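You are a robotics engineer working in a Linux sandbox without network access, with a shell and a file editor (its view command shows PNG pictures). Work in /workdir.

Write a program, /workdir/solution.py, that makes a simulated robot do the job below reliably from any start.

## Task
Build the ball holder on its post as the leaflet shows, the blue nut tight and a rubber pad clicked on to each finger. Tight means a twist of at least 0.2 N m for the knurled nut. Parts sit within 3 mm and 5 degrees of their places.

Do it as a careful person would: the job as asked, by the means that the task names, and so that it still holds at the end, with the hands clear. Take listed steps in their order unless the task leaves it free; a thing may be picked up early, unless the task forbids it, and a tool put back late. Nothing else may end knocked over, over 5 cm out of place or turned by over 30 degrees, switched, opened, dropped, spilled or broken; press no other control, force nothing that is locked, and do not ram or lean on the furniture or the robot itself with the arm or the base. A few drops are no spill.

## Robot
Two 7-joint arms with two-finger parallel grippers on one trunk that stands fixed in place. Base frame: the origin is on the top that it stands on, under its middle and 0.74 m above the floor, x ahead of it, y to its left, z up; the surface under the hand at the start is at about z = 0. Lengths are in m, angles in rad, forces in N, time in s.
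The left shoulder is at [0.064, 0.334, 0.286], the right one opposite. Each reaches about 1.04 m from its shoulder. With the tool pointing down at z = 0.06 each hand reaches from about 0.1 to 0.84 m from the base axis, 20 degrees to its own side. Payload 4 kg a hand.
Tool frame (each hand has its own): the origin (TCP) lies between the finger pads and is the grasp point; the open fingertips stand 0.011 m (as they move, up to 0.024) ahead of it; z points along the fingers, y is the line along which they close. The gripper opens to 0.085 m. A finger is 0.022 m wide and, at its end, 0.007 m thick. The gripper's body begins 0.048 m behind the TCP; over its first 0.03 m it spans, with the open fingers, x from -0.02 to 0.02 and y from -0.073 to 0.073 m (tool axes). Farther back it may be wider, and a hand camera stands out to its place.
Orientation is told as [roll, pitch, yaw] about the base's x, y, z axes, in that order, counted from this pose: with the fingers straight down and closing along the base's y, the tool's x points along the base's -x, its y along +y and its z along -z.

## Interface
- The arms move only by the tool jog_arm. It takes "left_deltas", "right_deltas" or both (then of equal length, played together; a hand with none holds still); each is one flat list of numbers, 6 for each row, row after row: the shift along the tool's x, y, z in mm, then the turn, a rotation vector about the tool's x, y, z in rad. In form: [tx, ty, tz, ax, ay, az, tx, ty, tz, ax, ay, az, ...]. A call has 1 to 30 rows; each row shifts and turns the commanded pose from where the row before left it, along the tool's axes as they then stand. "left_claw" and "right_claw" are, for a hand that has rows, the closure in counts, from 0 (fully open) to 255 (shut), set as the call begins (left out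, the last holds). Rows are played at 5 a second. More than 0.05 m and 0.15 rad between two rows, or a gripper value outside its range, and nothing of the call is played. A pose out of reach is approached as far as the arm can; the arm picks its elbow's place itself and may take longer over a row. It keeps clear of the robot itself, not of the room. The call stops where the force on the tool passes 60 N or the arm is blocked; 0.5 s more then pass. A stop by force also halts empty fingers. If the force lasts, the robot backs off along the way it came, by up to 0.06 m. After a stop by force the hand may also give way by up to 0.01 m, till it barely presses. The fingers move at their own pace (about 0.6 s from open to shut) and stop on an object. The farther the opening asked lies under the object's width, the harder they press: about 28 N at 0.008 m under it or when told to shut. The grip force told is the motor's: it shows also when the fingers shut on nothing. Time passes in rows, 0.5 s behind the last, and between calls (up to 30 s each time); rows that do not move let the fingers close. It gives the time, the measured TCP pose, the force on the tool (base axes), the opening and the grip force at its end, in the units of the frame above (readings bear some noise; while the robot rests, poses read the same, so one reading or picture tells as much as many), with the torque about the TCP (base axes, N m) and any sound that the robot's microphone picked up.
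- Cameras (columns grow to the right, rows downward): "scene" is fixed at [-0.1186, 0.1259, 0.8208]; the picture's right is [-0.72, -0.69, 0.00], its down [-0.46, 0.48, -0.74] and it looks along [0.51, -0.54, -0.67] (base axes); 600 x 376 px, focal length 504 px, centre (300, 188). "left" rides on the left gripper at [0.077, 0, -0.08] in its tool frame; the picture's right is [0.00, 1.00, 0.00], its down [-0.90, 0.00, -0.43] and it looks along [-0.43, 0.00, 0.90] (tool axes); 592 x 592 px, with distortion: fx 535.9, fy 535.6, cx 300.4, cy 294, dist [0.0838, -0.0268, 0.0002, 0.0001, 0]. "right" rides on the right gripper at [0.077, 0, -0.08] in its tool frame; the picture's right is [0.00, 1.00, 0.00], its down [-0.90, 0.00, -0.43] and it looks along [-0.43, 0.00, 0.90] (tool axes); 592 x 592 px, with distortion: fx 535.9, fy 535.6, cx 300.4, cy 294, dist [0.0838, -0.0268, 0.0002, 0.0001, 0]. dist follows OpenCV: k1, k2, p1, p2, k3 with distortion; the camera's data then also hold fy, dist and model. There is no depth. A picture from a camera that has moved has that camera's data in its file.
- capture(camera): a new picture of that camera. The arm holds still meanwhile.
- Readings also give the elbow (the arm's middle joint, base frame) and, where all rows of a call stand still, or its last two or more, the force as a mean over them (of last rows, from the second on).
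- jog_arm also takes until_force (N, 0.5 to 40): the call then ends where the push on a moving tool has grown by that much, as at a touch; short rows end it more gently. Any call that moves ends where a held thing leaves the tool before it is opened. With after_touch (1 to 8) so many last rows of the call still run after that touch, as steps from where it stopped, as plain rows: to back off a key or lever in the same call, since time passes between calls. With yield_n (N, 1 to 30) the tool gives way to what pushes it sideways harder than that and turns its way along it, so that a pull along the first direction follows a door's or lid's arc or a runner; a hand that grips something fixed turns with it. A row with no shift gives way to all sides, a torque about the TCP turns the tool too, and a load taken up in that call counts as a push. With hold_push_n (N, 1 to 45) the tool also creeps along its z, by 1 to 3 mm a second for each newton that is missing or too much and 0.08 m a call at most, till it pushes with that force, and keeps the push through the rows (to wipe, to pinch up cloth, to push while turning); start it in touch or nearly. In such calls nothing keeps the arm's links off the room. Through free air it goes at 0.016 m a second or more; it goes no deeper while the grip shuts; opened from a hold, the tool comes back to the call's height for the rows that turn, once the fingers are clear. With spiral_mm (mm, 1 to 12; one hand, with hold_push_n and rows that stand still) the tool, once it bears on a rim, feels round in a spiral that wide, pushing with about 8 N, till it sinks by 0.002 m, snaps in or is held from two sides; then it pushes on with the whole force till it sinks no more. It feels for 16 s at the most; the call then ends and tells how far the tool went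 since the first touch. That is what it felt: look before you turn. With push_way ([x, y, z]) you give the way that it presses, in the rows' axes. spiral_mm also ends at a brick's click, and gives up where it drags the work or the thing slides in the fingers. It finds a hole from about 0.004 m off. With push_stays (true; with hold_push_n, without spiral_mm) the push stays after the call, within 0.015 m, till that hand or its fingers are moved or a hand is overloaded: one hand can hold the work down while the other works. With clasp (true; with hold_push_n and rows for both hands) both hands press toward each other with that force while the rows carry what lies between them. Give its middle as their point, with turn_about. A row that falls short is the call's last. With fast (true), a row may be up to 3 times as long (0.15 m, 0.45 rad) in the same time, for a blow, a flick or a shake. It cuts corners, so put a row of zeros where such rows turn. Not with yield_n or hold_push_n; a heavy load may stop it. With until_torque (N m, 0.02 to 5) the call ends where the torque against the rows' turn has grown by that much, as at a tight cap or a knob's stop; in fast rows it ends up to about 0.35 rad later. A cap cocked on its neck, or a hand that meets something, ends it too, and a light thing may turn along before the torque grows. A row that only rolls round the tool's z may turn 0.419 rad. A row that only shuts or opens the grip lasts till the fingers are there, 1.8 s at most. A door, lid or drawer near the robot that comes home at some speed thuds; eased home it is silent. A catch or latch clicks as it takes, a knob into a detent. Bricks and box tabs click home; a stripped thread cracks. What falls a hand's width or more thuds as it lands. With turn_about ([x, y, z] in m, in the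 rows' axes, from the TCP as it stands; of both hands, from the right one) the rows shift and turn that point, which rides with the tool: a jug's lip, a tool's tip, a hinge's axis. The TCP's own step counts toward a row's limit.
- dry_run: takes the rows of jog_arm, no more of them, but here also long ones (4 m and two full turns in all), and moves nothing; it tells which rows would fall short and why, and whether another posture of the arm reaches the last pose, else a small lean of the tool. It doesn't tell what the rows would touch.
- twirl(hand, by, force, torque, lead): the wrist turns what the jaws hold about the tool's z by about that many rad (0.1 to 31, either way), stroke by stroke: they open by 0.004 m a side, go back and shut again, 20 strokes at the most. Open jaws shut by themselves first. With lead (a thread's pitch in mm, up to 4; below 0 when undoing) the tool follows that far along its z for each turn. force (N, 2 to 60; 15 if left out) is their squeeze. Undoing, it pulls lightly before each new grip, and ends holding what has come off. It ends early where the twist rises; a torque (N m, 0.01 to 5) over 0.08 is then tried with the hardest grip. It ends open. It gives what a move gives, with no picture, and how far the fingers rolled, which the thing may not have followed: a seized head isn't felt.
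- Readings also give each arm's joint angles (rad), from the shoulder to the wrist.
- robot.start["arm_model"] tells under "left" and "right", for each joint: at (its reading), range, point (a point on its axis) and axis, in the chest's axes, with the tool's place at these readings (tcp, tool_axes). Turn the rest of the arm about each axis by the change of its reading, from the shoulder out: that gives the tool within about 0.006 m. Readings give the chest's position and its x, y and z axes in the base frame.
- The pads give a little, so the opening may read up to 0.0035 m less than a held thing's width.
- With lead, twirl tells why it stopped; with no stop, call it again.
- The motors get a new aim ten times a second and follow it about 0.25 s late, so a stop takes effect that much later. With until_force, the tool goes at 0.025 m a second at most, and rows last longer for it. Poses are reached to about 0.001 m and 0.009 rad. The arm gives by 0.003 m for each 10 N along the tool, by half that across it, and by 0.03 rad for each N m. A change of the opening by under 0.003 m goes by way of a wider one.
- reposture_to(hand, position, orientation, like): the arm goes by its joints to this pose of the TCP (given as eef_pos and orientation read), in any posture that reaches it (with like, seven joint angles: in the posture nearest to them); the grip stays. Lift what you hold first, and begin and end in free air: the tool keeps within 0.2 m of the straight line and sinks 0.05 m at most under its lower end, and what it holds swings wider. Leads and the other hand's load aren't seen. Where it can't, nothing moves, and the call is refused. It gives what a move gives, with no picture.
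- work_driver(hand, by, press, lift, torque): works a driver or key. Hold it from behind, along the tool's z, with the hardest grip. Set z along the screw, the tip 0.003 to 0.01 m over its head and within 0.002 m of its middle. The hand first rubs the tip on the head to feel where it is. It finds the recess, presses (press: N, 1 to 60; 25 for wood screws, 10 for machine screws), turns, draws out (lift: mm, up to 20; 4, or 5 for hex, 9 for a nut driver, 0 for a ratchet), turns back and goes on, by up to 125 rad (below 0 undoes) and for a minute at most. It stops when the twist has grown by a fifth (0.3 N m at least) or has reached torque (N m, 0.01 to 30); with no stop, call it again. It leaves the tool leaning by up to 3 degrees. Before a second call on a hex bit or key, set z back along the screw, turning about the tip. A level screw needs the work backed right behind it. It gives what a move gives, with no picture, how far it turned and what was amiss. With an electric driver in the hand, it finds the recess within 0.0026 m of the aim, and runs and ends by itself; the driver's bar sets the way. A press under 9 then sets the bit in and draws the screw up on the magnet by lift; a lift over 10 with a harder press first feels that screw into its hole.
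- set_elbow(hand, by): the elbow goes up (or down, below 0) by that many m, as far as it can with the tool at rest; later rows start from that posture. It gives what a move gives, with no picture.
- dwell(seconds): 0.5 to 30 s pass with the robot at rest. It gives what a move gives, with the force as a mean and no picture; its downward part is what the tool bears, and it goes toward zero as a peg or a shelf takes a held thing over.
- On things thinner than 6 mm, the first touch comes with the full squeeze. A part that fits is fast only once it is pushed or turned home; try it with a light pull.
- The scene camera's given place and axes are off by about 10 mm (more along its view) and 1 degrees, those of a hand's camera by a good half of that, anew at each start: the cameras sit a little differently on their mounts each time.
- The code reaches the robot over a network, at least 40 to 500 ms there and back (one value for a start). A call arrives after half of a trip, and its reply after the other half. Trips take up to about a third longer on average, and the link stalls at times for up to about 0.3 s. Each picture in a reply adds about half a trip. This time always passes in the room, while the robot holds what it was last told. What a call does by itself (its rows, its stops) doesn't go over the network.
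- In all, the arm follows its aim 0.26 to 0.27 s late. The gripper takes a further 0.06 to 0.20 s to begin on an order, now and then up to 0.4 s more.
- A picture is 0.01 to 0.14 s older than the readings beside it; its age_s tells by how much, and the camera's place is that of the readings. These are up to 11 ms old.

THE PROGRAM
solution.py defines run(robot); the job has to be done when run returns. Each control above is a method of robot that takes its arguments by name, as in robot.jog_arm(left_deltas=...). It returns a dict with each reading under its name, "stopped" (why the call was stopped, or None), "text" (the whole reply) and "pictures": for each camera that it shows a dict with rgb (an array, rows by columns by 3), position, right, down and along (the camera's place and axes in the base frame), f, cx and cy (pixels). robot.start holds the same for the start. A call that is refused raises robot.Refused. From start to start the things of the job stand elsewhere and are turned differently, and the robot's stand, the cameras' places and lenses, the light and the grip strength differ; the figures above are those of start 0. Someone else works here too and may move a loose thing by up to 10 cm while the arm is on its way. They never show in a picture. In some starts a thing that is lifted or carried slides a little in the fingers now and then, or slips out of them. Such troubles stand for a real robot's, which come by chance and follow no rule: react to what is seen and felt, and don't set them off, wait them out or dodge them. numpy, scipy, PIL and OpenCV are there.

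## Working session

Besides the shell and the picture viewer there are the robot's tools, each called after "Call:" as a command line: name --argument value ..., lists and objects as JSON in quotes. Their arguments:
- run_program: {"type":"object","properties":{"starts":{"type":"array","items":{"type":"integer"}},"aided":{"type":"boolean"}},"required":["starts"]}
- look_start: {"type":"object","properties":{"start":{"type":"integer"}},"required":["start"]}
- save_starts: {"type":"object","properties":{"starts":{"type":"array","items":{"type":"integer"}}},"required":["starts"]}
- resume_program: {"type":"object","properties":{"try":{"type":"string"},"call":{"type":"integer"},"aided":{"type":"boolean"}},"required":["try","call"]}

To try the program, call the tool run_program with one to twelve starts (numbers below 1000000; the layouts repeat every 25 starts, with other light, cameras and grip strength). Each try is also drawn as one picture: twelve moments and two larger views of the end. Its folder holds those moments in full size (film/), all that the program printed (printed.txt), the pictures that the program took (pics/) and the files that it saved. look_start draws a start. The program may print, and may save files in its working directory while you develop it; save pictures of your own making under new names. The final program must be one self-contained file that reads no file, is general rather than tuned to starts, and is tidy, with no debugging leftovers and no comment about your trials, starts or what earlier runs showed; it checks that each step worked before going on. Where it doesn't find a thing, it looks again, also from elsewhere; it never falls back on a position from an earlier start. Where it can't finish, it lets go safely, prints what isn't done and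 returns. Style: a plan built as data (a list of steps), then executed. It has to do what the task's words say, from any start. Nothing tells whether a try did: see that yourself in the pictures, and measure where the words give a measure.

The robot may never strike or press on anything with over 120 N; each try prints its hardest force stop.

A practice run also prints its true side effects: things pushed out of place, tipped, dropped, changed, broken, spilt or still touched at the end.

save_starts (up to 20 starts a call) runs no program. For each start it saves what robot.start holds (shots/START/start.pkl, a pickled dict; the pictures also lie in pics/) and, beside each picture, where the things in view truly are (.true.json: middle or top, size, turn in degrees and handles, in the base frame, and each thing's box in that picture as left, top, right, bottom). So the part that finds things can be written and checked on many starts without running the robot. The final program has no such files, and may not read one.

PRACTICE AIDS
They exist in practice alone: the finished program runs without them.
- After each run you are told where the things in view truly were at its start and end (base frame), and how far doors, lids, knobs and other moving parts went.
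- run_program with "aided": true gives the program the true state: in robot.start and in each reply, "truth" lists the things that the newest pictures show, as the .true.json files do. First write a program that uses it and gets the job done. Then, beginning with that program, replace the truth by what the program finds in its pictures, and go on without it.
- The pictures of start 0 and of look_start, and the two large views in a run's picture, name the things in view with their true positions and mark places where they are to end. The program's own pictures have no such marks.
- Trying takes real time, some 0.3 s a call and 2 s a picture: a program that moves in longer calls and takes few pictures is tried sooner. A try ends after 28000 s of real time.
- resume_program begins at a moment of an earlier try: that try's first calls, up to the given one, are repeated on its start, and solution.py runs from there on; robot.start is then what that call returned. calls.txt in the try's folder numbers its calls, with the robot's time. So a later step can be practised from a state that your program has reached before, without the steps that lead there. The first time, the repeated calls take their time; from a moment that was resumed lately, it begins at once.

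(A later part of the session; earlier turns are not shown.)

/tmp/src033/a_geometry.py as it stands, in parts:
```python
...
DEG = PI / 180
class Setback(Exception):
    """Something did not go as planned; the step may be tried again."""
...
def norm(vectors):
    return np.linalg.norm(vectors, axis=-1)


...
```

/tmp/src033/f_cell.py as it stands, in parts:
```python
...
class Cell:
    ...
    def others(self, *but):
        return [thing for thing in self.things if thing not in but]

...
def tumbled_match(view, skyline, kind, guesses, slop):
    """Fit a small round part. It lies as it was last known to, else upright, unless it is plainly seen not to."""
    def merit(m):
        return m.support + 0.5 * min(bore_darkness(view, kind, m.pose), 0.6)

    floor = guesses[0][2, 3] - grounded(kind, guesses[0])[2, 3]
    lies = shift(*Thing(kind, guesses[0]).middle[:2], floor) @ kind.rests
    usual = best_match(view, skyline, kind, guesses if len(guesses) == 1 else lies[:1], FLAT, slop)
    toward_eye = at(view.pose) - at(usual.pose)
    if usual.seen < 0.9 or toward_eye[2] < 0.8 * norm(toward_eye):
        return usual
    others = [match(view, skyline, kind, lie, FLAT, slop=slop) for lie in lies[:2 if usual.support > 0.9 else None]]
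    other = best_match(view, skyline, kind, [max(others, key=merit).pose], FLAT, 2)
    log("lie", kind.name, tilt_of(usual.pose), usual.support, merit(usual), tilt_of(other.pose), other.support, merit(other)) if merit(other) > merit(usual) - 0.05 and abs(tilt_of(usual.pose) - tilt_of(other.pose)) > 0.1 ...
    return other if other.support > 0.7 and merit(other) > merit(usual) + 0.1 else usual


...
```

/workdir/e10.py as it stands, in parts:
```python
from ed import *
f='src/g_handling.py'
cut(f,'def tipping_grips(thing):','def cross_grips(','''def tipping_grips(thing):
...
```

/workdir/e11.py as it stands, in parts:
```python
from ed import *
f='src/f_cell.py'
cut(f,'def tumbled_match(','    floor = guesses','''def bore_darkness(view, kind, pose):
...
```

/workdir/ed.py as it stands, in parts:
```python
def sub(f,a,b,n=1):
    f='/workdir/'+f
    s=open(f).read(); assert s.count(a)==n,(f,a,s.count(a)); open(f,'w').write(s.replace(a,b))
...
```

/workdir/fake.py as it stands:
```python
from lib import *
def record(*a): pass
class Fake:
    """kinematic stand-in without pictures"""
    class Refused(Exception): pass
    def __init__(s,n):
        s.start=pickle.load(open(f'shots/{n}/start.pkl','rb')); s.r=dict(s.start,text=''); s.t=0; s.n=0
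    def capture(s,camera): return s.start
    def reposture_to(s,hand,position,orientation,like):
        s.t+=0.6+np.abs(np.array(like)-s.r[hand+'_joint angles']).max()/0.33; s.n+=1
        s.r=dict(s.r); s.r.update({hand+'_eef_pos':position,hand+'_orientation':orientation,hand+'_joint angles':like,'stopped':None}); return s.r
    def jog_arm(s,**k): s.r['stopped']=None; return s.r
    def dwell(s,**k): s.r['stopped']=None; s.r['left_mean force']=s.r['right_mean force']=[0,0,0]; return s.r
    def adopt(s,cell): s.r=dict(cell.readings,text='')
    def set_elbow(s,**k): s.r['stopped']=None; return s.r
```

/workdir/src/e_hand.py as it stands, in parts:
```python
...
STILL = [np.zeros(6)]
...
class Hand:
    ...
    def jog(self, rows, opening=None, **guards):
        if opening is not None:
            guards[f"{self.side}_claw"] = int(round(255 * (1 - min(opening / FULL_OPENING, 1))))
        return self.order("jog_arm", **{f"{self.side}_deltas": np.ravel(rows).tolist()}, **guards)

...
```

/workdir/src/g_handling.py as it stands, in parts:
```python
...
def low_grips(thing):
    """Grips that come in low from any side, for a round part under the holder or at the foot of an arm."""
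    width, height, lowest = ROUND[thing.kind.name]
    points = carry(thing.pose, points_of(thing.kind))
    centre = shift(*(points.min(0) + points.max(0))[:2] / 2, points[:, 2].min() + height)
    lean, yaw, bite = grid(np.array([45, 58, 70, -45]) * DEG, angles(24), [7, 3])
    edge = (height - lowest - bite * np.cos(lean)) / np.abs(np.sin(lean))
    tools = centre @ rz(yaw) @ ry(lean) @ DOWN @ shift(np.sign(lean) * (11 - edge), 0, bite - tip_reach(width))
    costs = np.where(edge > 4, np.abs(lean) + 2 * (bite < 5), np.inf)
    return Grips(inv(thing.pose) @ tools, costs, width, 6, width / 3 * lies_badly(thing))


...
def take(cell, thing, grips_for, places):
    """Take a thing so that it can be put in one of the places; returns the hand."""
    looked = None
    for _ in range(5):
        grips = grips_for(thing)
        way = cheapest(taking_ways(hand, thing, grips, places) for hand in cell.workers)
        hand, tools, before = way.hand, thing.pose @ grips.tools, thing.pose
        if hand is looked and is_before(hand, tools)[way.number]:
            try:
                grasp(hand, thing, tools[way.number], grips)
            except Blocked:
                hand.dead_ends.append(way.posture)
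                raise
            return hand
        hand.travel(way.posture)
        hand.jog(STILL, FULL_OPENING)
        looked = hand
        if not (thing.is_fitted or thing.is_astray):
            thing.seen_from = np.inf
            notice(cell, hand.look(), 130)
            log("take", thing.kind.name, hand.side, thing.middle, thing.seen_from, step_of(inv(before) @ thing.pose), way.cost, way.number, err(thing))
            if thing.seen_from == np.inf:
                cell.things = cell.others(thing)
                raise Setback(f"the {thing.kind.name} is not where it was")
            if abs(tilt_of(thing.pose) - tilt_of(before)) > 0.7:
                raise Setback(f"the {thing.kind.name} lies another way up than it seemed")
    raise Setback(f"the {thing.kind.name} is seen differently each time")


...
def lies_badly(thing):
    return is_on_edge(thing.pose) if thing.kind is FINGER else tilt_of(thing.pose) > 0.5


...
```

```bash
cd /workdir && cat src/h_steps.py src/z_plan.py
```

```text
# ---------------------------------------------------------------- the assembly steps

NUT_START, THREAD_PITCH = STUD_TOP - 6.4, 1.25
# The twist that the nut is tightened with, and the least that it must bear, in N m.
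NUT_TORQUE, LEAST_TORQUE = 0.32, 0.25
# How far round the post a finger's peg swings within the play of its socket.
PEG_PLAY = 2.5 * DEG


def insert(hand, places, depth, force, short=2.0, rim=3.0):
    """Lower the load into a seat that it enters from that depth above, till it is less than short from home.

    A load that sinks by less than rim bears on the seat's edge. The places are the ways that it is tried in turn;
    the one that worked is returned.
    """
    for place in places:
        hand.settle(tool_for(hand, place, depth + 3), until_force=GUARD)
        hand.press(rim + 5, 0.6, 2.5)
        log("touch", height_over(hand, place) - depth)
        if height_over(hand, place) < depth - rim:
            hand.press(height_over(hand, place) + 7, 1, force)
            log("seat", height_over(hand, place), hand.has_heard_snap)
        if height_over(hand, place) > short:
            hand.feel_round(4, force)
            log("spiral", step_of(inv(place) @ hand.load.pose) * [1, 1, 1, 57, 57, 57], hand.has_heard_snap, (hand.cell.readings["stopped"] or "")[25:90])
        if short < height_over(hand, place) < depth - rim:
            hand.jog(hand.rows_to(tool_for(hand, place, height_over(hand, place)), 1), until_force=GUARD)
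            hand.press(height_over(hand, place) + 7, 1, force)
            log("recentred", step_of(inv(place) @ hand.load.pose) * [1, 1, 1, 57, 57, 57])
        if height_over(hand, place) < short:
            return place
        lift(hand, depth + 8 - height_over(hand, place))
        look_at_load(hand)
    raise Setback(f"the {hand.load.kind.name} does not go in")


def leave_in(hand, place):
    """Let go of the load in its place; returns how it is then seen to sit."""
    hand.load.is_fitted, hand.load.pose = True, place
    return confirm(hand, release(hand))


def tidy(cell):
    """Move the small parts away that the built holder would overhang, and tip over those that lie badly."""
    def untidy():
        return [thing for kind in (FINGER, DISC, NUT, PAD) for thing in cell.loose(kind) if thing.times_moved < 4
                if norm((thing.middle - at(cell.post.pose))[:2]) < 140 or lies_badly(thing)]

    for _ in range(20):
        if not any(lay_better(cell, thing, ease) for ease in EASES for thing in untidy()):
            break


def mount_hub(cell):
    places = Places(cell.post.pose @ shift(0, 0, COLLAR_TOP) @ rz(angles(6) + PI / 6), np.zeros(6), 75)
    hand = fetch(cell, HUB, round_grips, places)
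    place = places.poses[bring_over(hand, places)]
    look_at_load(hand)
    hand.settle(tool_for(hand, place, STUD_TOP - COLLAR_TOP + 4))
    place = insert(hand, place @ rz(np.array([0, 4, -4, 0, 30]) * DEG), HEX_TOP - COLLAR_TOP, 10)
    seen = leave_in(hand, place)
    cell.fitted(HUB)[0].pose = shift(*at(place)) @ rz(yaw_of(seen))


def heel_grips(_finger):
    """Grips from above on the heel of a finger that stands in a socket."""
    tools = shift(7, 0, 1) @ rz(np.array([PI, 0])) @ DOWN @ shift(0, 0, -tip_reach(10))
    return Grips(tools, np.array([0, 1]), HEEL_WIDTH, 2)


def socket_grips(finger):
    """Grips across the belly that close along the finger's plane, so that a push on the tenon cannot swing it."""
    grips = cross_grips(finger)
    steepness, skew = -grips.tools[:, 2, 2], np.abs(grips.tools[:, 1, 1])
    extra = np.where((steepness > 0) & (skew < 0.4), 2 - 2 * steepness + 4 * skew, np.inf)
    return grips._replace(costs=grips.costs + extra)


def socket_places(cell):
    sockets = open_seats(cell, FINGER)
    return Places(sockets, np.zeros(len(sockets)), 50)


def plug_in(hand, places):
    """Put the finger that the hand holds in one of the sockets."""
    place = places.poses[bring_over(hand, places)]
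    look_at_load(hand)
    log("skew", inv(hand.hold)[1, 1], "hub", err(hand.cell.fitted(HUB)[0]))
    insert(hand, place @ rz(np.array([0, 0, 2, -2]) * DEG), TENON_LENGTH, 5, 3.5)
    look_at_load(hand)
    if height_over(hand, place) > 6 or tilt_of(hand.load.pose) > 0.2:
        raise Setback("the finger has swung in the jaws")
    leave_in(hand, place @ SAG)


def vacate_socket(cell, places):
    """Move a finger on by its heel, from a socket that the next one can be brought to; returns whether there is one."""
    for finger in cell.fitted(FINGER):
        cell.things.remove(finger)
        socket = places._replace(poses=(finger.pose @ inv(SAG))[None], costs=np.zeros(1))
        is_useful = can_fetch(cell, FINGER, socket_grips, socket)
        cell.things.append(finger)
        if is_useful and can_take(cell, finger, heel_grips, places):
            plug_in(take(cell, finger, heel_grips, places), places)
            return True
    return False


def mount_finger(cell):
    for places in (socket_places(cell)._replace(ease=ease) for ease in EASES):
        if can_fetch(cell, FINGER, socket_grips, places) or vacate_socket(cell, places):
            break
    plug_in(fetch(cell, FINGER, socket_grips, socket_places(cell)), socket_places(cell))


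def reach_for(cell, tools, grips, ignore):
    """Bring a hand's open jaws to the best of these tool poses; returns the hand and the pose."""
    way = cheapest(hand.ways([backed(tools, RETREAT), tools], np.resize(grips.costs, len(tools)), gripper_balls(grips),
                             ignore) for hand in cell.workers)
    way.hand.travel(way.posture)
    way.hand.jog(STILL, grips.width + 2 * grips.play)
    way.hand.settle(tools[way.number], until_force=GUARD)
    return way.hand, tools[way.number]


def round_post(cell, angle):
    return cell.post.pose @ rz(angle) @ inv(cell.post.pose)


def centre_hub(cell):
    """Turn the hub to the middle of its play on the post: the jaws nudge a peg past its place, and back on to it."""
    fingers = cell.fitted(FINGER)
    pegs = np.array([finger.pose @ PEG for finger in fingers])
    x, y, _ = at(inv(cell.post.pose) @ pegs).T
    angle = -np.mean(wrapped(6 * np.arctan2(y, x) - PI)) / 6
    log("centre", angle / DEG)
    if abs(angle) > 1.2 * DEG:
        grips = Grips(shift(0, 0, 2.5) @ rz(angles(2)) @ DOWN @ shift(0, 0, -tip_reach(8)), np.zeros(2), 8, 11)
        tools = round_post(cell, angle) @ (pegs[:, None] @ grips.tools).reshape(-1, 4, 4)
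        hand, tool = reach_for(cell, tools, grips, fingers)
        for past in (np.copysign(PEG_PLAY, angle), 0):
            hand.settle(round_post(cell, past) @ tool, until_force=GUARD)
            hand.jog(STILL, 0)
            log("nudge", step_of(inv(round_post(cell, past) @ tool) @ hand.tool)[:3], hand.opening, hand.read("wrist_force"))
            hand.jog(STILL, grips.width + 2 * grips.play)
        hand.glide(backed(hand.tool, RETREAT), until_force=GUARD)
        for thing in fingers + cell.fitted(HUB):
            thing.pose = round_post(cell, angle) @ thing.pose


def stud_places(cell, height):
    return Places(levelled(cell.post.pose, height) @ rz(angles(24)), np.zeros(24), 130 - height)


def mount_disc(cell):
    places = stud_places(cell, DISC_SEAT)
    hand = fetch(cell, DISC, round_grips, places)
    place = places.poses[bring_over(hand, places)]
    look_at_load(hand)
    insert(hand, [place] * 3, STUD_TOP - DISC_SEAT, 12)
    leave_in(hand, place)


def twirl(hand):
    """Give the nut some turns; returns whether its twist rose to the torque asked for."""
    stopped = hand.order("twirl", hand=hand.side, by=20, torque=NUT_TORQUE, lead=THREAD_PITCH)
    log("twirl", stopped, at(hand.tool), hand.posture, hand.link_room(hand.posture))
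    return "torque" in (stopped or "")


def bears_twist(hand, opening):
    """Whether the nut between the jaws withstands the least twist that it must, with the hardest grip."""
    hand.jog(STILL, 0)
    stopped = hand.jog(8 * [[0, 0, 0, 0, 0, 0.025]], until_torque=LEAST_TORQUE)
    log("twist", stopped, hand.read("moment"))
    hand.jog(STILL, opening)
    return bool(stopped)


def start_nut(cell):
    """Set the nut on the stud and turn it under a light push, till its thread holds against a pull."""
    make_ready(cell, NUT)
    places = stud_places(cell, NUT_START)
    hand = fetch(cell, NUT, round_grips, places)
    bring_over(hand, places)
    for _ in range(3):
        hand.unwind()
        look_at_load(hand)
        place = shift(*at(places.poses[0])) @ rz(yaw_of(hand.load.pose))
        insert(hand, [place] * 3, STUD_TOP - NUT_START, 3, 1.5)
        hand.roll(1.9, hold_push_n=3, until_torque=0.2)
        log("turned", height_over(hand, place), hand.posture, hand.link_room(hand.posture), hand.cell.readings["stopped"])
        if hand.jog(hand.rows_to(raised(hand.tool, 5), 0.5), until_force=4):
            nut, hand.load = hand.load, None
            nut.is_fitted, nut.pose = True, raised(place, -2)
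            twirl(hand)
            hand.glide(backed(hand.tool, RETREAT), until_force=GUARD)
            return
        lift(hand, 20)
    raise Setback("the nut does not catch the thread")


def tighten_nut(cell):
    """Turn the nut till it is down on the disc and tight.

    Where the jaws slip before the least twist, the wrist's own stop at the full torque counts, if it comes twice.
    """
    if not cell.fitted(NUT):
        start_nut(cell)
    nut, is_tight, stops = cell.fitted(NUT)[0], False, 0
    grips = round_grips(nut)
    for _ in range(8):
        nut.pose = levelled(nut.pose, max(confirm(cell.active, nut)[2, 3], NUT_SEAT))
        if is_tight and nut.pose[2, 3] < NUT_SEAT + 2:
            return
        hand, _ = reach_for(cell, nut.pose @ grips.tools, grips, [nut, cell.post])
        stops += twirl(hand)
        is_tight = bears_twist(hand, grips.width + 2 * grips.play) or stops > 1
        hand.glide(backed(hand.tool, RETREAT), until_force=GUARD)
        nut.pose = levelled(nut.pose, max(nut.pose[2, 3] - 3, NUT_SEAT))
    raise Setback("the nut does not come tight on the disc")


def mount_pad(cell):
    poses = (open_seats(cell, PAD)[:, None] @ rz(angles(12))).reshape(-1, 4, 4)
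    places = Places(poses, np.zeros(len(poses)), 35)
    hand = fetch(cell, PAD, round_grips, places)
    number = bring_over(hand, places)
    finger = min(cell.fitted(FINGER), key=lambda thing: apart(thing.pose @ PEG, poses[number]))
    view = look_at_load(hand)
    found = match(view, view.skyline([hand.load]), FINGER, finger.pose, SEAT_PLAY[FINGER.name], finger.pose)
    log("peg", found.support, found.seen, step_of(inv(finger.pose) @ found.pose) * [1, 1, 1, 57, 57, 57], err(Thing(FINGER, found.pose)))
    if found.support > 0.5:
        finger.pose = found.pose
    place = shift(*at(finger.pose @ PEG)) @ rz(yaw_of(poses[number]))
    hand.has_heard_snap = False
    insert(hand, [place] * 3, PEG_LENGTH, 15, 3, 5)
    if not hand.has_heard_snap:
        hand.press(10, 1, 25)
        log("harder", height_over(hand, place), hand.has_heard_snap)
    if not hand.has_heard_snap:
        raise Setback("the pad does not click on")
    leave_in(hand, shift(*at(hand.load.pose)[:2], place[2, 3]))


def inspect(cell, kind):
    """Look down on the holder and see that each part of a kind is in its place."""
    look_at_holder(cell)
    for thing in cell.fitted(kind):
        pose = confirm(cell.active, thing)
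        if kind is FINGER:
            thing.pose = levelled(pose, COLLAR_TOP + HUB_HEIGHT)


def make_ready(cell, kind):
    """Make sure that a loose part of a kind is at hand and that nothing lies in the way."""
    if not cell.loose(kind):
        survey(cell)
    tidy(cell)
    if not cell.loose(kind):
        raise Setback(f"no {kind.name} is to be found")


def build_in(kind, mount, cell):
    """Mount the parts of a kind one by one till all are seen in their places."""
    while len(cell.fitted(kind)) < WANTED[kind.name]:
        make_ready(cell, kind)
        mount(cell)
        snapshot(cell, kind.name)  # dev
    inspect(cell, kind)


def build_in_fingers(cell):
    build_in(FINGER, mount_finger, cell)
    with suppress(Setback):
        centre_hub(cell)
    inspect(cell, FINGER)


def stand_clear(cell):
    hand = cell.active
    hand.travel(hand.rest)


# ---------------------------------------------------------------- the plan

Step = namedtuple("Step", "name action tries")

PLAN = [
    Step("find the post", find_post, 3),
    Step("calibrate the cameras", calibrate_cameras, 3),
    Step("find the parts", survey, 3),
    Step("clear the space round the post", tidy, 8),
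    Step("put the hub on the post", partial(build_in, HUB, mount_hub), 8),
    Step("put the six fingers in the hub", build_in_fingers, 16),
    Step("put the disc on the fingers' heels", partial(build_in, DISC, mount_disc), 8),
    Step("screw the nut tight", tighten_nut, 8),
    Step("see that the fingers are clamped in their places", partial(inspect, kind=FINGER), 1),
    Step("click a pad on to each finger", partial(build_in, PAD, mount_pad), 16),
    Step("take the hands away", stand_clear, 3),
]


def let_go(cell):
    """Back the working hand off and put down what it holds."""
    hand = cell.active
    if hand.load:
        if 30 < hand.load.pose[2, 3] < 120:
            lift(hand, 30)
        lying = (as_it_lies if hand.grips.slop else ways_to_lie)(hand.load.kind, hand.taken_from)
        lay_down(hand, with_drop(free_places(cell, hand.load, lying)))
    elif hand.tool[2, 3] < 160:
        hand.jog(STILL, hand.opening + 4)
        hand.glide(backed(hand.tool, RETREAT), until_force=GUARD)


def recover(cell):
    """Let go, and look for what has gone missing: where the hand was, on the holder, then all over the bench."""
    here = at(cell.active.tool)[:2]
    let_go(cell)
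    cell.things = [thing for thing in cell.things if not thing.is_astray]
    if cell.fitted(LEAFLET):
        search(cell, [here - at(cell.post.pose)[:2]], 420)
        search_holder(cell)
        search_astray(cell)
        search(cell, OVERVIEW, 420)


def give_up(cell):
    let_go(cell)
    stand_clear(cell)


def carry_out(cell, step):
    """Try a step till it has worked; returns what stood in the way if it never did."""
    trouble = None
    for _ in range(step.tries):
        try:
            if trouble:
                recover(cell)
            step.action(cell)
            snapshot(cell, step.name)  # dev
            return None
        except (Setback, cell.robot.Refused, ValueError, IndexError) as setback:
            trouble = setback
            if isinstance(setback, (ValueError, IndexError)): log("CRASH", traceback.format_exc())  # dev
            log("SETBACK", step.name, repr(setback))
    return trouble


def run(robot):
    cv2.setNumThreads(1)
    cell = Cell(robot)
    for number, step in enumerate(PLAN):
        trouble = carry_out(cell, step)
        if trouble:
            if cell.workers:
                carry_out(cell, Step("let go", give_up, 2))
            print(f"Stopped, as {trouble}. Not done: {'; '.join(step.name for step in PLAN[number:])}.")
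            return
    print("The ball holder is built.")
```

```bash
cd /workdir && cat L.sh t29.py st.py; cat x7.py; ./L.sh 034_start121 280 312 log 220 | head -60
```

```text
#!/bin/bash
# L.sh run from to log|trace [width]
awk -v a=$2 -v b=$3 '{n=substr($1,2)+0} n>=a&&n<=b' /workdir/runs/$1/${4:-log}.txt | grep -v snapshot | sed 's/ [a-z]* joints allow[^|]*\]//; s/left_deltas\|right_deltas/d/; s/holder finger/fing/; s/the force on the tool changed.*/FORCE/; s/  */ /g' | cut -c1-${5:-200}
from lib import *
run=sys.argv[1]; D=bycall(run); ks=sorted(D)
ims=[]
for c in map(int,sys.argv[2:]):
    k=min(ks,key=lambda k:abs(k-c)); ims.append(ov(D[k],1,0.6)); print(k,end=' ')
mont(ims,'view/a.png',3,0.8)
from lib import *
from fake import Fake
import lib
lib.record=lambda *a:None
def state(run, call):
    st=pickle.load(open(f'/workdir/runs/{run}/state_{call}.pkl','rb'))
    fk=Fake(0); cell=Cell(fk); cell.readings=dict(st['readings'],pictures=cell.readings['pictures'])
    for d in st['things']:
        t=Thing(None,None); t.__dict__.update(d); t.kind=KINDS.get(d['kind'],LEAFLET); cell.things.append(t)
    for h,d in zip(cell.hands,st['hands']):
        h.__dict__.update(d); h.load=None if d['load'] is None else cell.things[d['load']]
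        if d.get('grips'): h.grips=Grips(*d['grips'])
    cell.active=cell.hands[st['active']]; cell.workers=[cell.hands[i] for i in st['workers']]
    fk.adopt(cell)
    return cell
def listing(cell):
    for t in cell.things: print('  %-14s'%t.kind.name, t.middle.round(), 'yaw %4.0f tilt %3.0f'%(yaw_of(t.pose)/DEG,tilt_of(t.pose)/DEG), 'F' if t.is_fitted else '', t.times_moved)
RNG = np.random.default_rng()
def phantoms(cell):
    P, out = cell.post.pose, []
    def add(kind, pose): out.append(Thing(kind._replace(name='ph'), pose, True))
    hub = P @ shift(0, 0, COLLAR_TOP) @ rz(PI / 6); add(HUB, hub)
    for i, s in enumerate(hub @ SOCKETS):
        add(FINGER, s)
        if i: add(PAD, shift(*at(s @ PEG)))
    add(DISC, raised(P, DISC_SEAT)); add(NUT, raised(P, NUT_SEAT))
    return out
def awkward(kind, mode, cell):
    cell.things = [t for t in cell.things if t.kind.name != 'ph']
    make_ready(cell, kind)
    post = at(cell.post.pose)
    for _ in range(30):
        thing = RNG.choice(cell.loose(kind))
        if mode == 'column':
            a = RNG.uniform(-0.4, 0.8); r = 49 + ROUND[kind.name][0] / 2; x, y = 60 + r * np.cos(a), -330 + r * np.sin(a); z = 0
        else:
            a = RNG.uniform(-PI, PI); r = RNG.uniform(36, 80); x, y = post[:2] + r * np.array([np.cos(a), np.sin(a)])
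            m = max(abs(x - post[0]), abs(y - post[1])); z = 8 * (m < 50)
            if 40 < m < 64: continue
        lying = (rz(angles(8))[:, None] @ (on_its_side(kind)[:1] if mode == 'side' else np.eye(4)[None])).reshape(-1, 4, 4)
        lying = shift(x, y, z) @ shift(*(-at(lying @ shift(0, 0, 8)) * [1, 1, 0]).T) @ lying
        spots = Places(lying, RNG.uniform(0, 3, len(lying)), 40, 2)
        if relay(cell, thing, spots): break
    else:
        log('TRIAL none'); return
    log('TRIAL', kind.name, mode, np.array([x, y, z]), r)
    cell.things = [t for t in cell.things if t.kind is not kind or norm(t.middle[:2] - [x, y]) > 45] + phantoms(cell)
    cell.active.travel(cell.active.rest)
    for attempt in range(4):
        try:
            if attempt: let_go(cell)
            search(cell, OVERVIEW, 420); search(cell, SECOND_LOOKS, 380, 0.25)
            near = [t for t in cell.loose(kind) if norm(t.middle[:2] - [x, y]) < 60]
            log('FOUND', [(t.middle, tilt_of(t.pose), err(t)) for t in near]); snapshot(cell, 'found')
            for t in cell.loose(kind): t.times_moved = 0
            if mode == 'column' and near: any(lay_better(cell, near[0], ease) for ease in EASES)
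            tidy(cell); break
        except Setback as s: log('SETBACK inner', repr(s))
    log('RESULT', missing(cell), [(t.middle.round(), round(tilt_of(t.pose), 1)) for t in cell.loose(kind) if lies_badly(t) or norm(t.middle[:2] - [x, y]) < 45])
def two_fingers(cell):
    while len(cell.fitted(FINGER)) < 3:
        make_ready(cell, FINGER); mount_finger(cell)
def hub_truth():
    t = DEV['truth']; t = t['things'] if isinstance(t, dict) else t
    return [round(float(wrapped(6 * x['yaw'] * DEG - PI) / 6 / DEG), 1) for x in t if 'hub' in x['name'] or ('holder finger' in x['name'] and x['centre'][2] > 0.07)]
def centring(sign, cell):
    fingers = cell.fitted(FINGER); pegs = np.array([f.pose @ PEG for f in fingers])
    x, y, _ = at(inv(cell.post.pose) @ pegs).T
    now = np.mean(wrapped(6 * np.arctan2(y, x) - PI)) / 6
    grips = Grips(shift(0, 0, 2.5) @ rz(angles(2)) @ DOWN @ shift(0, 0, -tip_reach(8)), np.zeros(2), 8, 17)
    hand, tool = reach_for(cell, round_post(cell, -now) @ (pegs[:, None] @ grips.tools).reshape(-1, 4, 4), grips, fingers)
    for past in (sign * 5.0 * DEG, sign * 2.3 * DEG):
        hand.settle(round_post(cell, past) @ tool, until_force=GUARD); hand.jog(STILL, 0); log('push', past / DEG, hand.read('wrist_force')); hand.jog(STILL, 40)
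    hand.glide(backed(hand.tool, RETREAT), until_force=GUARD)
    for t in fingers: t.pose = round_post(cell, sign * 2 * DEG - now) @ t.pose
    inspect(cell, FINGER); log('BEFORE', hub_truth())
    centre_hub(cell); inspect(cell, FINGER); log('AFTER', hub_truth())
import os
if int(os.getcwd().split('start')[-1]) >= 150:
    PLAN = PLAN[:5] + [Step('f', two_fingers, 6)] + [Step('c', partial(centring, s), 2) for s in (1, -1, 1, -1)]
else:
    PLAN = PLAN[:4] + [Step('a', partial(awkward, k, m), 2) for k, m in ((PAD, 'side'), (PAD, 'column'), (PAD, 'up'), (NUT, 'side'), (PAD, 'side'))]
[282 602] new rubber pad [188.68 56.25 13. ] 0.61 0.84 0
[282 602] FOUND (([188.68 56.25 13. ], 0.00, E[ -1.3 -0.7 -1.3 0. -105. ]))
[288 633] gone rubber pad ([188.68 56.25 13. ])
[288 633] take rubber pad left [188.68 56.25 13. ] inf [-0. 0. 0. 0. 0. -0.] 16.90 106 E[ -1.3 -0.7 -1.3 0. -105. ]
[288 633] SETBACK inner Setback('the rubber pad is not where it was')
[305 667] new rubber pad [190.35 58.26 13. ] 0.89 0.59 0
[305 667] FOUND (([190.35 58.26 13. ], 0.00, E[ 0.3 1.3 -1.3 0. -105. ]))
[308 683] take rubber pad left [190.35 58.26 13. ] inf [ 0. 0. 0. 0. 0. -0.] 11.85 57 E[ 0.3 1.3 -1.3 0. -105. ]
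[308 683] SETBACK inner Setback('the rubber pad is not where it was')
```

```bash
cd /workdir && python t29.py 034_start121 282 288 305 308 && ./L.sh 034_start100 160 192 log 200; ./L.sh 034_start106 330 350 log 200
```

```text
282 288 305 308 [166 324] new rubber pad [ 305.22 -437.07 13. ] 0.88 0.88 0
[166 324] FOUND (([ 305.22 -437.07 13. ], 0.00, E[ 0.2 -0.1 -1.3 0. -105. ]))
[170 334] take rubber pad right [ 305.22 -437.07 13. ] inf [-0. -0. 0. 0. 0. 0.] 4.81 58 E[ 0.2 -0.1 -1.3 0. -105. ]
[170 334] SETBACK inner Setback('the rubber pad is not where it was')
[184 360] new rubber pad [ 304.88 -437.14 13. ] 0.90 0.85 0
[184 360] FOUND (([ 304.88 -437.14 13. ], 0.00, E[ -0.1 -0.1 -1.3 0. -105. ]))
[188 371] take rubber pad right [ 304.88 -437.14 13. ] inf [0. 0. 0. 0. 0. 0.] 4.80 58 E[ -0.1 -0.1 -1.3 0. -105. ]
[188 371] SETBACK inner Setback('the rubber pad is not where it was')
[333 730] new rubber pad [ 302.79 -125.94 13. ] 1.00 1.00 0
[333 730] FOUND (([ 302.79 -125.94 13. ], 0.00, E[-0.2 0.1 -0.3 0. 0. ]))
[337 745] take rubber pad left [ 302.79 -125.94 13. ] inf [0. 0. 0. 0. 0. 0.] 9.18 55 E[-0.2 0.1 -0.3 0. 0. ]
[337 745] SETBACK inner Setback('the rubber pad is not where it was')
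[348 764] new rubber pad [ 302.26 -126.3 13. ] 1.00 0.94 0
[348 764] FOUND (([ 302.26 -126.3 13. ], 0.00, E[-0.7 -0.3 -0.3 0. 0. ]))
```

View /workdir/view/a.png

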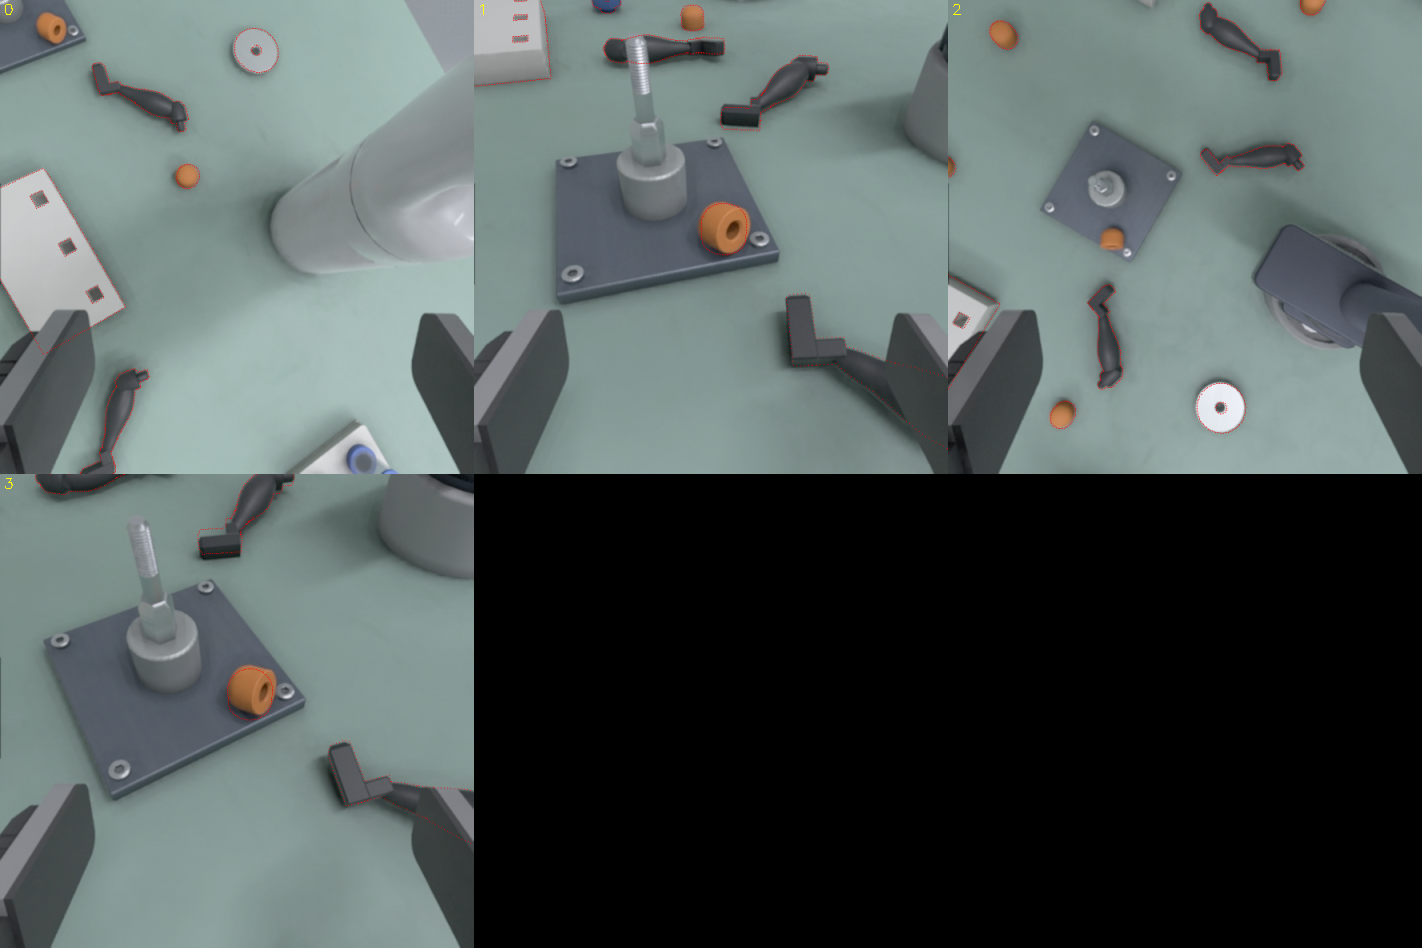

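```bash
cd /workdir && cat > /tmp/e1.py <<'EOF'
from ed import *
sub('src/h_steps.py', "PEG_PLAY = 2.5 * DEG", "PEG_PLAY = 1.5 * DEG")
sub('src/f_cell.py', """    if usual.seen < 0.9 or toward_eye[2] < 0.8 * norm(toward_eye):
        return usual
""", """    is_clear = usual.seen > 0.9 and toward_eye[2] > 0.8 * norm(toward_eye)
    if not is_clear and (usual.support > 0.7 or usual.seen < 0.55):
        return usual
""")
sub('src/g_handling.py', "costs, width, 6, width / 3 * lies_badly(thing))", "costs, width, 6, width / 3)")
sub('src/g_handling.py', '''    """Grips that come in low from any side, for a round part under the holder or at the foot of an arm."""
''', '''    """Grips that come in low from any side, for a round part under the holder or at the foot of an arm.

    They hold it whichever way up it lies, so they do without a clear view of it.
    """
''')
sub('src/g_handling.py', """            if thing.seen_from == np.inf:
                cell.things""", """            if thing.seen_from == np.inf and not (grips.slop and thing in cell.things):
                cell.things""")
sub('src/g_handling.py', """        hand.jog(STILL, opening)
        raise Setback(f"the jaws did not close""", """        hand.jog(STILL, opening)
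        if not thing.is_fitted:
            hand.cell.things = hand.cell.others(thing)
        raise Setback(f"the jaws did not close""")
EOF
PYTHONPATH=. python /tmp/e1.py && python build.py dev && cat src/e_hand.py && cat lib.py | head -60
```

```text
2160 lines


# ---------------------------------------------------------------- moving a hand

JOINT_LEVERS = np.array([700, 700, 500, 600, 300, 330, 110])
TRAVEL_MARGIN = 12.0
# By how much the margins are lessened, one after the other, where no way keeps them.
EASES = (0, 1, 2, 3)
GUARD = 5.0
STILL = [np.zeros(6)]

# A way to one of several goals: its number, and the posture from which the tool goes straight to it.
Way = namedtuple("Way", "cost hand number posture")


class Dropped(Setback):
    """The part has left the fingers."""


class Unrecognised(Setback):
    """The picture does not show the part as expected."""


class Blocked(Setback):
    """The hand or the arm has met something on its way."""


class OutOfReach(Setback):
    """No arm has a free way there."""


class Hand:
    """One arm with its gripper and camera."""

    def __init__(self, cell, side):
        self.cell, self.side, self.arm = cell, side, Arm(side)
        self.column = placed(ARM_COLUMN, shift(*self.arm.shoulder[:2], 0))
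        self.mount = inv(self.tool) @ told_pose(cell.readings["pictures"][side])
        self.rest = self.posture
        self.mat = None
        self.load = self.hold = self.grips = self.taken_from = None
        self.held_width = 0.0
        self.has_heard_snap = False
        self.dead_ends = []

    def read(self, name):
        return np.array(self.cell.readings[f"{self.side}_{name}"], float)

    @property
    def tool(self):
        pose = shift(*(1000 * self.read("eef_pos")))
        pose[:3, :3] = Rotation.from_euler("xyz", self.read("orientation")).as_matrix()
        return pose @ DOWN

    @property
    def posture(self):
        return self.read("joint angles")

    @property
    def opening(self):
        return 1000 * float(self.read("width"))

    @property
    def other(self):
        return next(hand for hand in self.cell.hands if hand is not self)

    def order(self, control, **arguments):
        """Call a control and return why it stopped, if it did."""
        self.cell.readings = getattr(self.cell.robot, control)(**arguments)
        self.has_heard_snap |= "snap" in self.cell.readings["text"]
        if self.load:
            self.load.pose = self.tool @ self.hold
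            if self.opening < self.held_width - 4 - self.grips.slop:
                self.cell.things.remove(self.load)
                self.load = None
                raise Dropped("the part left the fingers")
        return self.cell.readings["stopped"]

    def jog(self, rows, opening=None, **guards):
        if opening is not None:
            guards[f"{self.side}_claw"] = int(round(255 * (1 - min(opening / FULL_OPENING, 1))))
        return self.order("jog_arm", **{f"{self.side}_deltas": np.ravel(rows).tolist()}, **guards)

    def rows_to(self, goal, stride):
        """Rows that take the tool straight to the goal."""
        pose = self.tool
        way, spin = at(goal) - at(pose), step_of(inv(pose) @ goal)[3:]
        count = min(int(max(norm(way) / stride, norm(spin) / 0.1)) + 1, 26)
        rows = []
        for _ in range(count):
            rows.append(np.r_[way @ pose[:3, :3], spin] / count)
            pose = pose @ nudge(rows[-1])
        return rows

    def glide(self, goal, opening=None, stride=25, **guards):
        """Go straight to the goal through free air and come to rest; only at the very end may the tool touch."""
        if self.jog(self.rows_to(goal, stride) + STILL, opening, **guards) and apart(self.tool, goal) > 4:
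            raise Blocked(f"the hand met something: {self.cell.readings['stopped']}")

    def settle(self, goal, **guards):
        """Glide to the goal and take up what is left of the way; short moves overshoot."""
        self.glide(goal, **guards)
        if apart(self.tool, goal) > 0.7:
            self.glide(self.tool @ nudge(0.6 * step_of(inv(self.tool) @ goal)), **guards)

    def press(self, depth, stride, force):
        """Go down by that much, or till something bears the tool with that force."""
        self.jog(self.rows_to(raised(self.tool, -depth), stride), until_force=force)

    def feel_round(self, radius, force):
        """Slide the load round on the rim that it bears on till it sinks, and push it on down."""
        self.jog(3 * STILL, hold_push_n=force, push_way=(-self.tool[2, :3]).tolist(), spiral_mm=radius)

    def roll(self, angle, **guards):
        """Turn the load about its own axis, which lies along the tool's."""
        rows = 3 * STILL + 5 * [[0, 0, 0, 0, 0, angle / 5]] + STILL
        self.jog(rows, turn_about=(at(self.hold) / 1000).tolist(), **guards)

    def unwind(self):
        """Turn the last joint back, so that it has room to screw something on."""
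        posture = self.posture
        posture[6] = self.arm.sign * max(self.arm.sign * posture[6], -0.6)
        self.travel(posture)

    def weigh(self):
        self.order("dwell", seconds=2)
        return -self.read("mean force")[2]

    def look(self):
        picture = self.cell.robot.capture(camera=self.side)["pictures"][self.side]
        view = View(picture, self.tool @ self.mount, carry(self.tool, jaw_blocks(self.opening)), self.mat)
        record(self, view)  # dev
        return view

    def balls(self, opening, load=None, hold=None):
        """Balls in the tool's frame that fill the gripper and its load."""
        carried = [carry_balls(hold, balls_of(load.kind))] if load else []
        return np.vstack([BODY_BALLS, jaw_balls(opening)] + carried)

    def other_arm(self):
        other = self.other
        posture = other.rest if self.cell.active is other else other.posture
        return np.vstack([other.arm.link_balls(posture), carry_balls(other.arm.tool(posture), other.balls(85))])

    def tool_room(self, tools, balls, ignore):
        balls = carry_balls(tools, balls)
        solids = self.cell.solids(ignore) + self.column + self.other.column
        return np.minimum(clearance(balls, solids), ball_clearance(balls, self.other_arm()))

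    def link_room(self, postures):
        links, body = self.arm.link_balls(postures), carry_balls(self.arm.tool(postures), BODY_BALLS)
        upper, body = links[..., :4, None, :], body[..., None, :, :]
        folded = norm(upper[..., :3] - body[..., :3]) - upper[..., 3] - body[..., 3]
        around = clearance(links, self.cell.solids([self.load, self.other.load]) + self.other.column + [BENCH_TOP])
        return np.minimum.reduce([folded.min((-1, -2)), around, ball_clearance(links, self.other_arm())]) - 8

    def rooms(self, postures):
        """How clear the gripper and its load are of things and of the bench, and how clear the links are."""
        tools, balls = self.arm.tool(postures), self.balls(self.opening, self.load, self.hold)
        return np.stack([self.tool_room(tools, balls, [self.load]), clearance(carry_balls(tools, balls), [BENCH_TOP]),
                         self.link_room(postures)], -1)

    def ways(self, chains, costs, balls, ignore=(), start=None, ease=0.0):
        """The ways along chains of poses that straight moves join, cheapest first; ease lessens the margins."""
        if not len(costs):
            return
        chains = np.array(chains)
        postures = self.arm.solve(chains)
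        spare = slack(postures).min(0)
        cost = (costs[:, None] + effort(self.posture if start is None else start, postures[0])
                + 0.4 * np.abs(postures[0, ..., 2]) + 5 * np.maximum(0.35 - spare, 0)
                + 3 * np.maximum(0.3 - np.abs(postures[..., 5]).min(0), 0) + (postures[0, ..., 5] < 0))
        cost[(spare < 0.1 - 0.03 * ease) | ~(np.abs(postures - postures[0]).max((0, -1)) < 0.9 + 0.1 * ease)] = np.inf
        for dead_end in self.dead_ends if ease < EASES[-1] else ():
            cost[effort(dead_end, postures[0]) < 0.4] = np.inf
        order = np.argsort(cost.min(1))[:np.isfinite(cost.min(1)).sum()]
        for batch in (order[first:first + 40] for first in range(0, len(order), 40)):
            stops = chains[:, batch]
            tools = np.vstack([stops[:1], *(np.linspace(a, b, 4)[1:] for a, b in zip(stops, stops[1:]))])
            room = self.tool_room(tools, balls, ignore) + ease
            is_free = (room[0] > TRAVEL_MARGIN) & (room.min(0) > 0.5)
            is_free &= clearance(carry_balls(stops, balls[balls[:, 3] > 0]), [BENCH_TOP]).min(0) > 0.3 - ease
            totals = cost[batch] + np.where(is_free, 0.2 * np.maximum(10 - room.min(0), 0), np.inf)[:, None]
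            rows, branches = np.unravel_index(np.argsort(totals, None)[:np.isfinite(totals).sum()], totals.shape)
            if len(rows):
                is_free = self.link_room(postures[:, batch[rows], branches]).min(0) > TRAVEL_MARGIN + 3 - 3 * ease
                for row, branch in zip(rows[is_free], branches[is_free]):
                    yield Way(totals[row, branch], self, batch[row], postures[0, batch[row], branch])

    def ways_to(self, poses, costs):
        """The ways to poses in free air."""
        return self.ways([poses], costs, self.balls(self.opening, self.load, self.hold), [self.load])

    def withdraw(self):
        """Go straight up or back, if that gives the gripper more room to swing."""
        up, back = grid([0, 20, 45, 80], [0, 20, 45])
        share = np.linspace(0, 1, 6)[:, None]
        tools = raised(backed(self.tool, share * back), share * up)
        options = self.arm.solve(tools, self.posture[2:3])
        change = np.nan_to_num(effort(self.posture, options), nan=9.0)
        postures = np.take_along_axis(options, change.argmin(-1)[..., None, None], -2)[..., 0, :]
        is_reached = (slack(postures[1:]).min(0) > 0.03) & (change.min(-1).max(0) < 1)
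        rooms = np.minimum(self.rooms(np.nan_to_num(postures)), TRAVEL_MARGIN + 2)
        cost = (up + back) / 30 + 3 * (rooms[0] - rooms.min(0))[:, :2].sum(1) - rooms[-1].sum(1)
        best = np.where(is_reached, cost, np.inf).argmin()
        if best:
            self.glide(tools[-1, best], until_force=GUARD)

    def detours(self, start, goal, scatter):
        """Free postures above and around the direct way, and that many scattered near each of its ends."""
        between = np.linspace(start, goal, 5)
        options = self.arm.solve(shift(*grid([0, -90], [0], [40, 110, 220]))[:, None] @ self.arm.tool(between))
        cost = np.where(slack(options) > 0.08, effort(between[:, None], options), np.inf)
        lifted = np.take_along_axis(options, cost.argmin(-1)[..., None, None], -2)[np.isfinite(cost.min(-1)), 0]
        swing, lean, bend = grid([-0.4, 0.2, 0.7], [0.1, 0.45], [1.1, 1.7])
        high = np.c_[swing, lean, 0 * swing, bend]
        near = np.random.default_rng(0).normal(0, 0.25, (scatter, 7))
        found = np.vstack([lifted, start + near, goal + near]
                          + [np.c_[high, np.tile(q[4:], (len(high), 1))] for q in between[::2]])
        return found[(slack(found) > 0.05) & (self.rooms(found).min(1) > TRAVEL_MARGIN)]

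    def route(self, goal, scatter=0):
        """The postures of the cheapest free way to the goal."""
        start = self.posture
        nodes = np.vstack([start, goal, self.detours(start, goal, scatter)])
        margins = np.minimum(self.rooms(nodes) - 1.5, TRAVEL_MARGIN)
        to_goal = effort(nodes, goal)
        queue, done = [(0.0, 0.0, (0,))], set()
        while queue:
            _, cost, path = heapq.heappop(queue)
            node = path[-1]
            leg = list(path[-2:])
            if node in done or (node and not self.is_free(*nodes[leg], margins[leg].min(0))):
                continue
            if node == 1:
                return nodes[list(path[1:])]
            done.add(node)
            for other, more in enumerate(effort(nodes[node], nodes) + 0.25):
                heapq.heappush(queue, (cost + more + to_goal[other], cost + more, path + (other,)))
        if scatter:
            self.dead_ends.append(goal)
            raise Setback("no free way for the arm")
        return self.route(goal, 60)

    def is_free(self, start, goal, margins):
        postures = np.linspace(start, goal, int(np.abs(goal - start) @ JOINT_LEVERS / 18) + 7)
        return all((self.rooms(part) >= margins).all() for part in (postures[3::6], postures))

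    def swing(self, start, goal):
        """Go by the joints, in legs that the arm accepts and over which the tool stays near a straight line."""
        path, pose = at(self.arm.tool(np.linspace(start, goal, 11))), self.arm.tool(goal)
        bow = norm(path - np.linspace(path[0], path[-1], 11)).max()
        if bow < 130 and path[:, 2].min() > path[[0, -1], 2].min() - 35:
            try:
                if self.order("reposture_to", hand=self.side, position=(at(pose) / 1000).tolist(), like=goal.tolist(),
                              orientation=Rotation.from_matrix((pose @ DOWN)[:3, :3]).as_euler("xyz").tolist()):
                    raise Blocked(f"the arm met something: {self.cell.readings['stopped']}")
                return
            except self.cell.robot.Refused:
                if np.abs(goal - start).max() < 0.15:
                    raise
        self.swing(start, (start + goal) / 2)
        self.swing((start + goal) / 2, goal)

    def travel(self, goal):
        """Go to a posture by a free way, after the other arm has made room."""
        if self.cell.active is not self:
            self.other.travel(self.other.rest)
            self.cell.active = self
        if np.abs(goal - self.posture).max() > 0.07 or apart(self.arm.tool(goal), self.tool) > 3:
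            self.withdraw()
            if abs(self.posture[2]) > 1.1 or self.link_room(self.posture) < 0:
                self.order("set_elbow", hand=self.side, by=0.3)
            for posture in self.route(goal):
                start = self.posture
                try:
                    self.swing(start, posture)
                except Blocked:
                    self.swing(self.posture, start)
                    raise


def cheapest(ways_by_hand):
    """The cheapest of the hands' ways; changing hands costs extra."""
    firsts = [way for way in (next(iter(ways), None) for ways in ways_by_hand) if way]
    if not firsts:
        raise OutOfReach("no way to reach it")
    return min(firsts, key=lambda way: way.cost + 3 * (way.hand is not way.hand.cell.active))
import glob,pickle,json,time,sys,os
def log(*a): pass
def err(*a): pass
def snapshot(*a): pass
DEV={}
for _f in sorted(glob.glob('/workdir/src/[a-z]_*.py')): exec(compile(open(_f).read(),_f,'exec'))
from mont import mont
np.set_printoptions(precision=2,suppress=True,linewidth=170)
def bgr(v,g=0.7): return (255*(v.rgb[...,::-1]/255.)**g).astype(np.uint8)
def over(v,items,s=1,crop=None,im=None):
    im=bgr(v) if im is None else im; Q=[]
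    for kind,pose in items:
        sa=inv(v.pose)@pose; p,n,_=outline(v,kind,sa); Q.append(v.pixels(carry(sa,p)))
    Q=np.vstack(Q) if Q else np.zeros((0,2)); o=np.zeros(2,int)
    if crop is not None and len(Q):
        o=np.clip(Q.min(0)-crop,0,560).astype(int); e=np.clip(Q.max(0)+crop,30,600).astype(int); im=im[o[1]:e[1],o[0]:e[0]]
        if s>20: s=s/max(im.shape[:2])
    im=cv2.resize(im,None,fx=s,fy=s,interpolation=cv2.INTER_CUBIC)
    for q in Q:
        x,y=np.round((q-o+0.5)*s-0.5).astype(int)
        if 0<=x<im.shape[1] and 0<=y<im.shape[0]: im[y:y+1+(s>2),x:x+1+(s>2)]=(0,0,255)
    return im
def toolpose(r,h):
    T=shift(*(1000*np.array(r[h+'_eef_pos']))); T[:3,:3]=Rotation.from_euler('xyz',r[h+'_orientation']).as_matrix(); return T@DOWN
def load_views(run):
    out=[]
    with open(f'/workdir/runs/{run}/views.pkl','rb') as f:
        while True:
            try: out.append(pickle.load(f))
            except EOFError: break
    for side in('left','right'):
        fs=sorted((f for f in glob.glob(f'/workdir/runs/{run}/pics/*_{side}.png') if not os.path.basename(f).startswith('000_')),key=lambda f:int(os.path.basename(f).split('_')[0]))
        ds=[d for d in out if d['side']==side]
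        for d,f in zip(ds,fs[-len(ds):] if len(fs)>len(ds) else fs): d['file']=f
    return out
def mkview(d,mount=None,mat='own'):
    p=dict(d['pic']); p['rgb']=cv2.imread(d['file'])[...,::-1].copy()
    return View(p,d['tool']@(d['mount'] if mount is None else mount),carry(d['tool'],jaw_blocks(d['opening'])),d['mat'] if isinstance(mat,str) else mat)
def resid(v,kind,pose,sk=None,reach=2.5):
    sa=inv(v.pose)@pose; p,n,k=outline(v,kind,sa); q=v.pixels(carry(sa,p))
    sk=v.skyline() if sk is None else sk
    sh=v.holds(q,6)&(sample(sk,q[None])[0]<carry(pose,p)[:,2]+1.5); p,n,k,q=p[sh],n[sh],k[sh],q[sh]
    if not len(p): return p,q,n,k,np.zeros(0),np.zeros(0,bool)
    o,f=find_edges(v,q,n,np.array([kind.pieces[i].cue for i in k]),np.array([kind.pieces[i].role==HOLE for i in k]),reach)
    return p,q,n,k,o,f
def show(v,kind,pose,size=500,pad=12,sk=None,g=0.6):
    p,q,n,k,o,f=resid(v,kind,pose,sk)
    Q=v.project(carry(pose,points_of(kind))); a=np.clip(Q.min(0)-pad,0,560).astype(int); e=np.clip(Q.max(0)+pad,30,592).astype(int)
    im=bgr(v,g)[a[1]:e[1],a[0]:e[0]]; s=size/max(im.shape[:2]); im=cv2.resize(im,None,fx=s,fy=s,interpolation=cv2.INTER_CUBIC)
    P=lambda x: tuple(int(round(c)) for c in (x-a+0.5)*s-0.5)
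    for qi,ni,oi,fi in zip(q,n,o,f):
        if fi: cv2.line(im,P(qi),P(qi+ni*oi*4),(0,255,0) if abs(oi)<1.2 else (0,0,255),1)
        else: cv2.circle(im,P(qi),1,(255,0,255),-1)
    return im
def ov(d,s=1,g=0.55,extra=()):
    v=mkview(d); items=list(extra)
    items+=[(KINDS[n],p) for n,p,f in d['things'] if n in KINDS and n!='post' and v.holds(v.project(Thing(KINDS[n],p).middle[None]),-60).all()]
    return over(v,items,s,im=bgr(v,g))
def truths(d,name=''):
    t=d['truth']; t=t['things'] if isinstance(t,dict) else t
```

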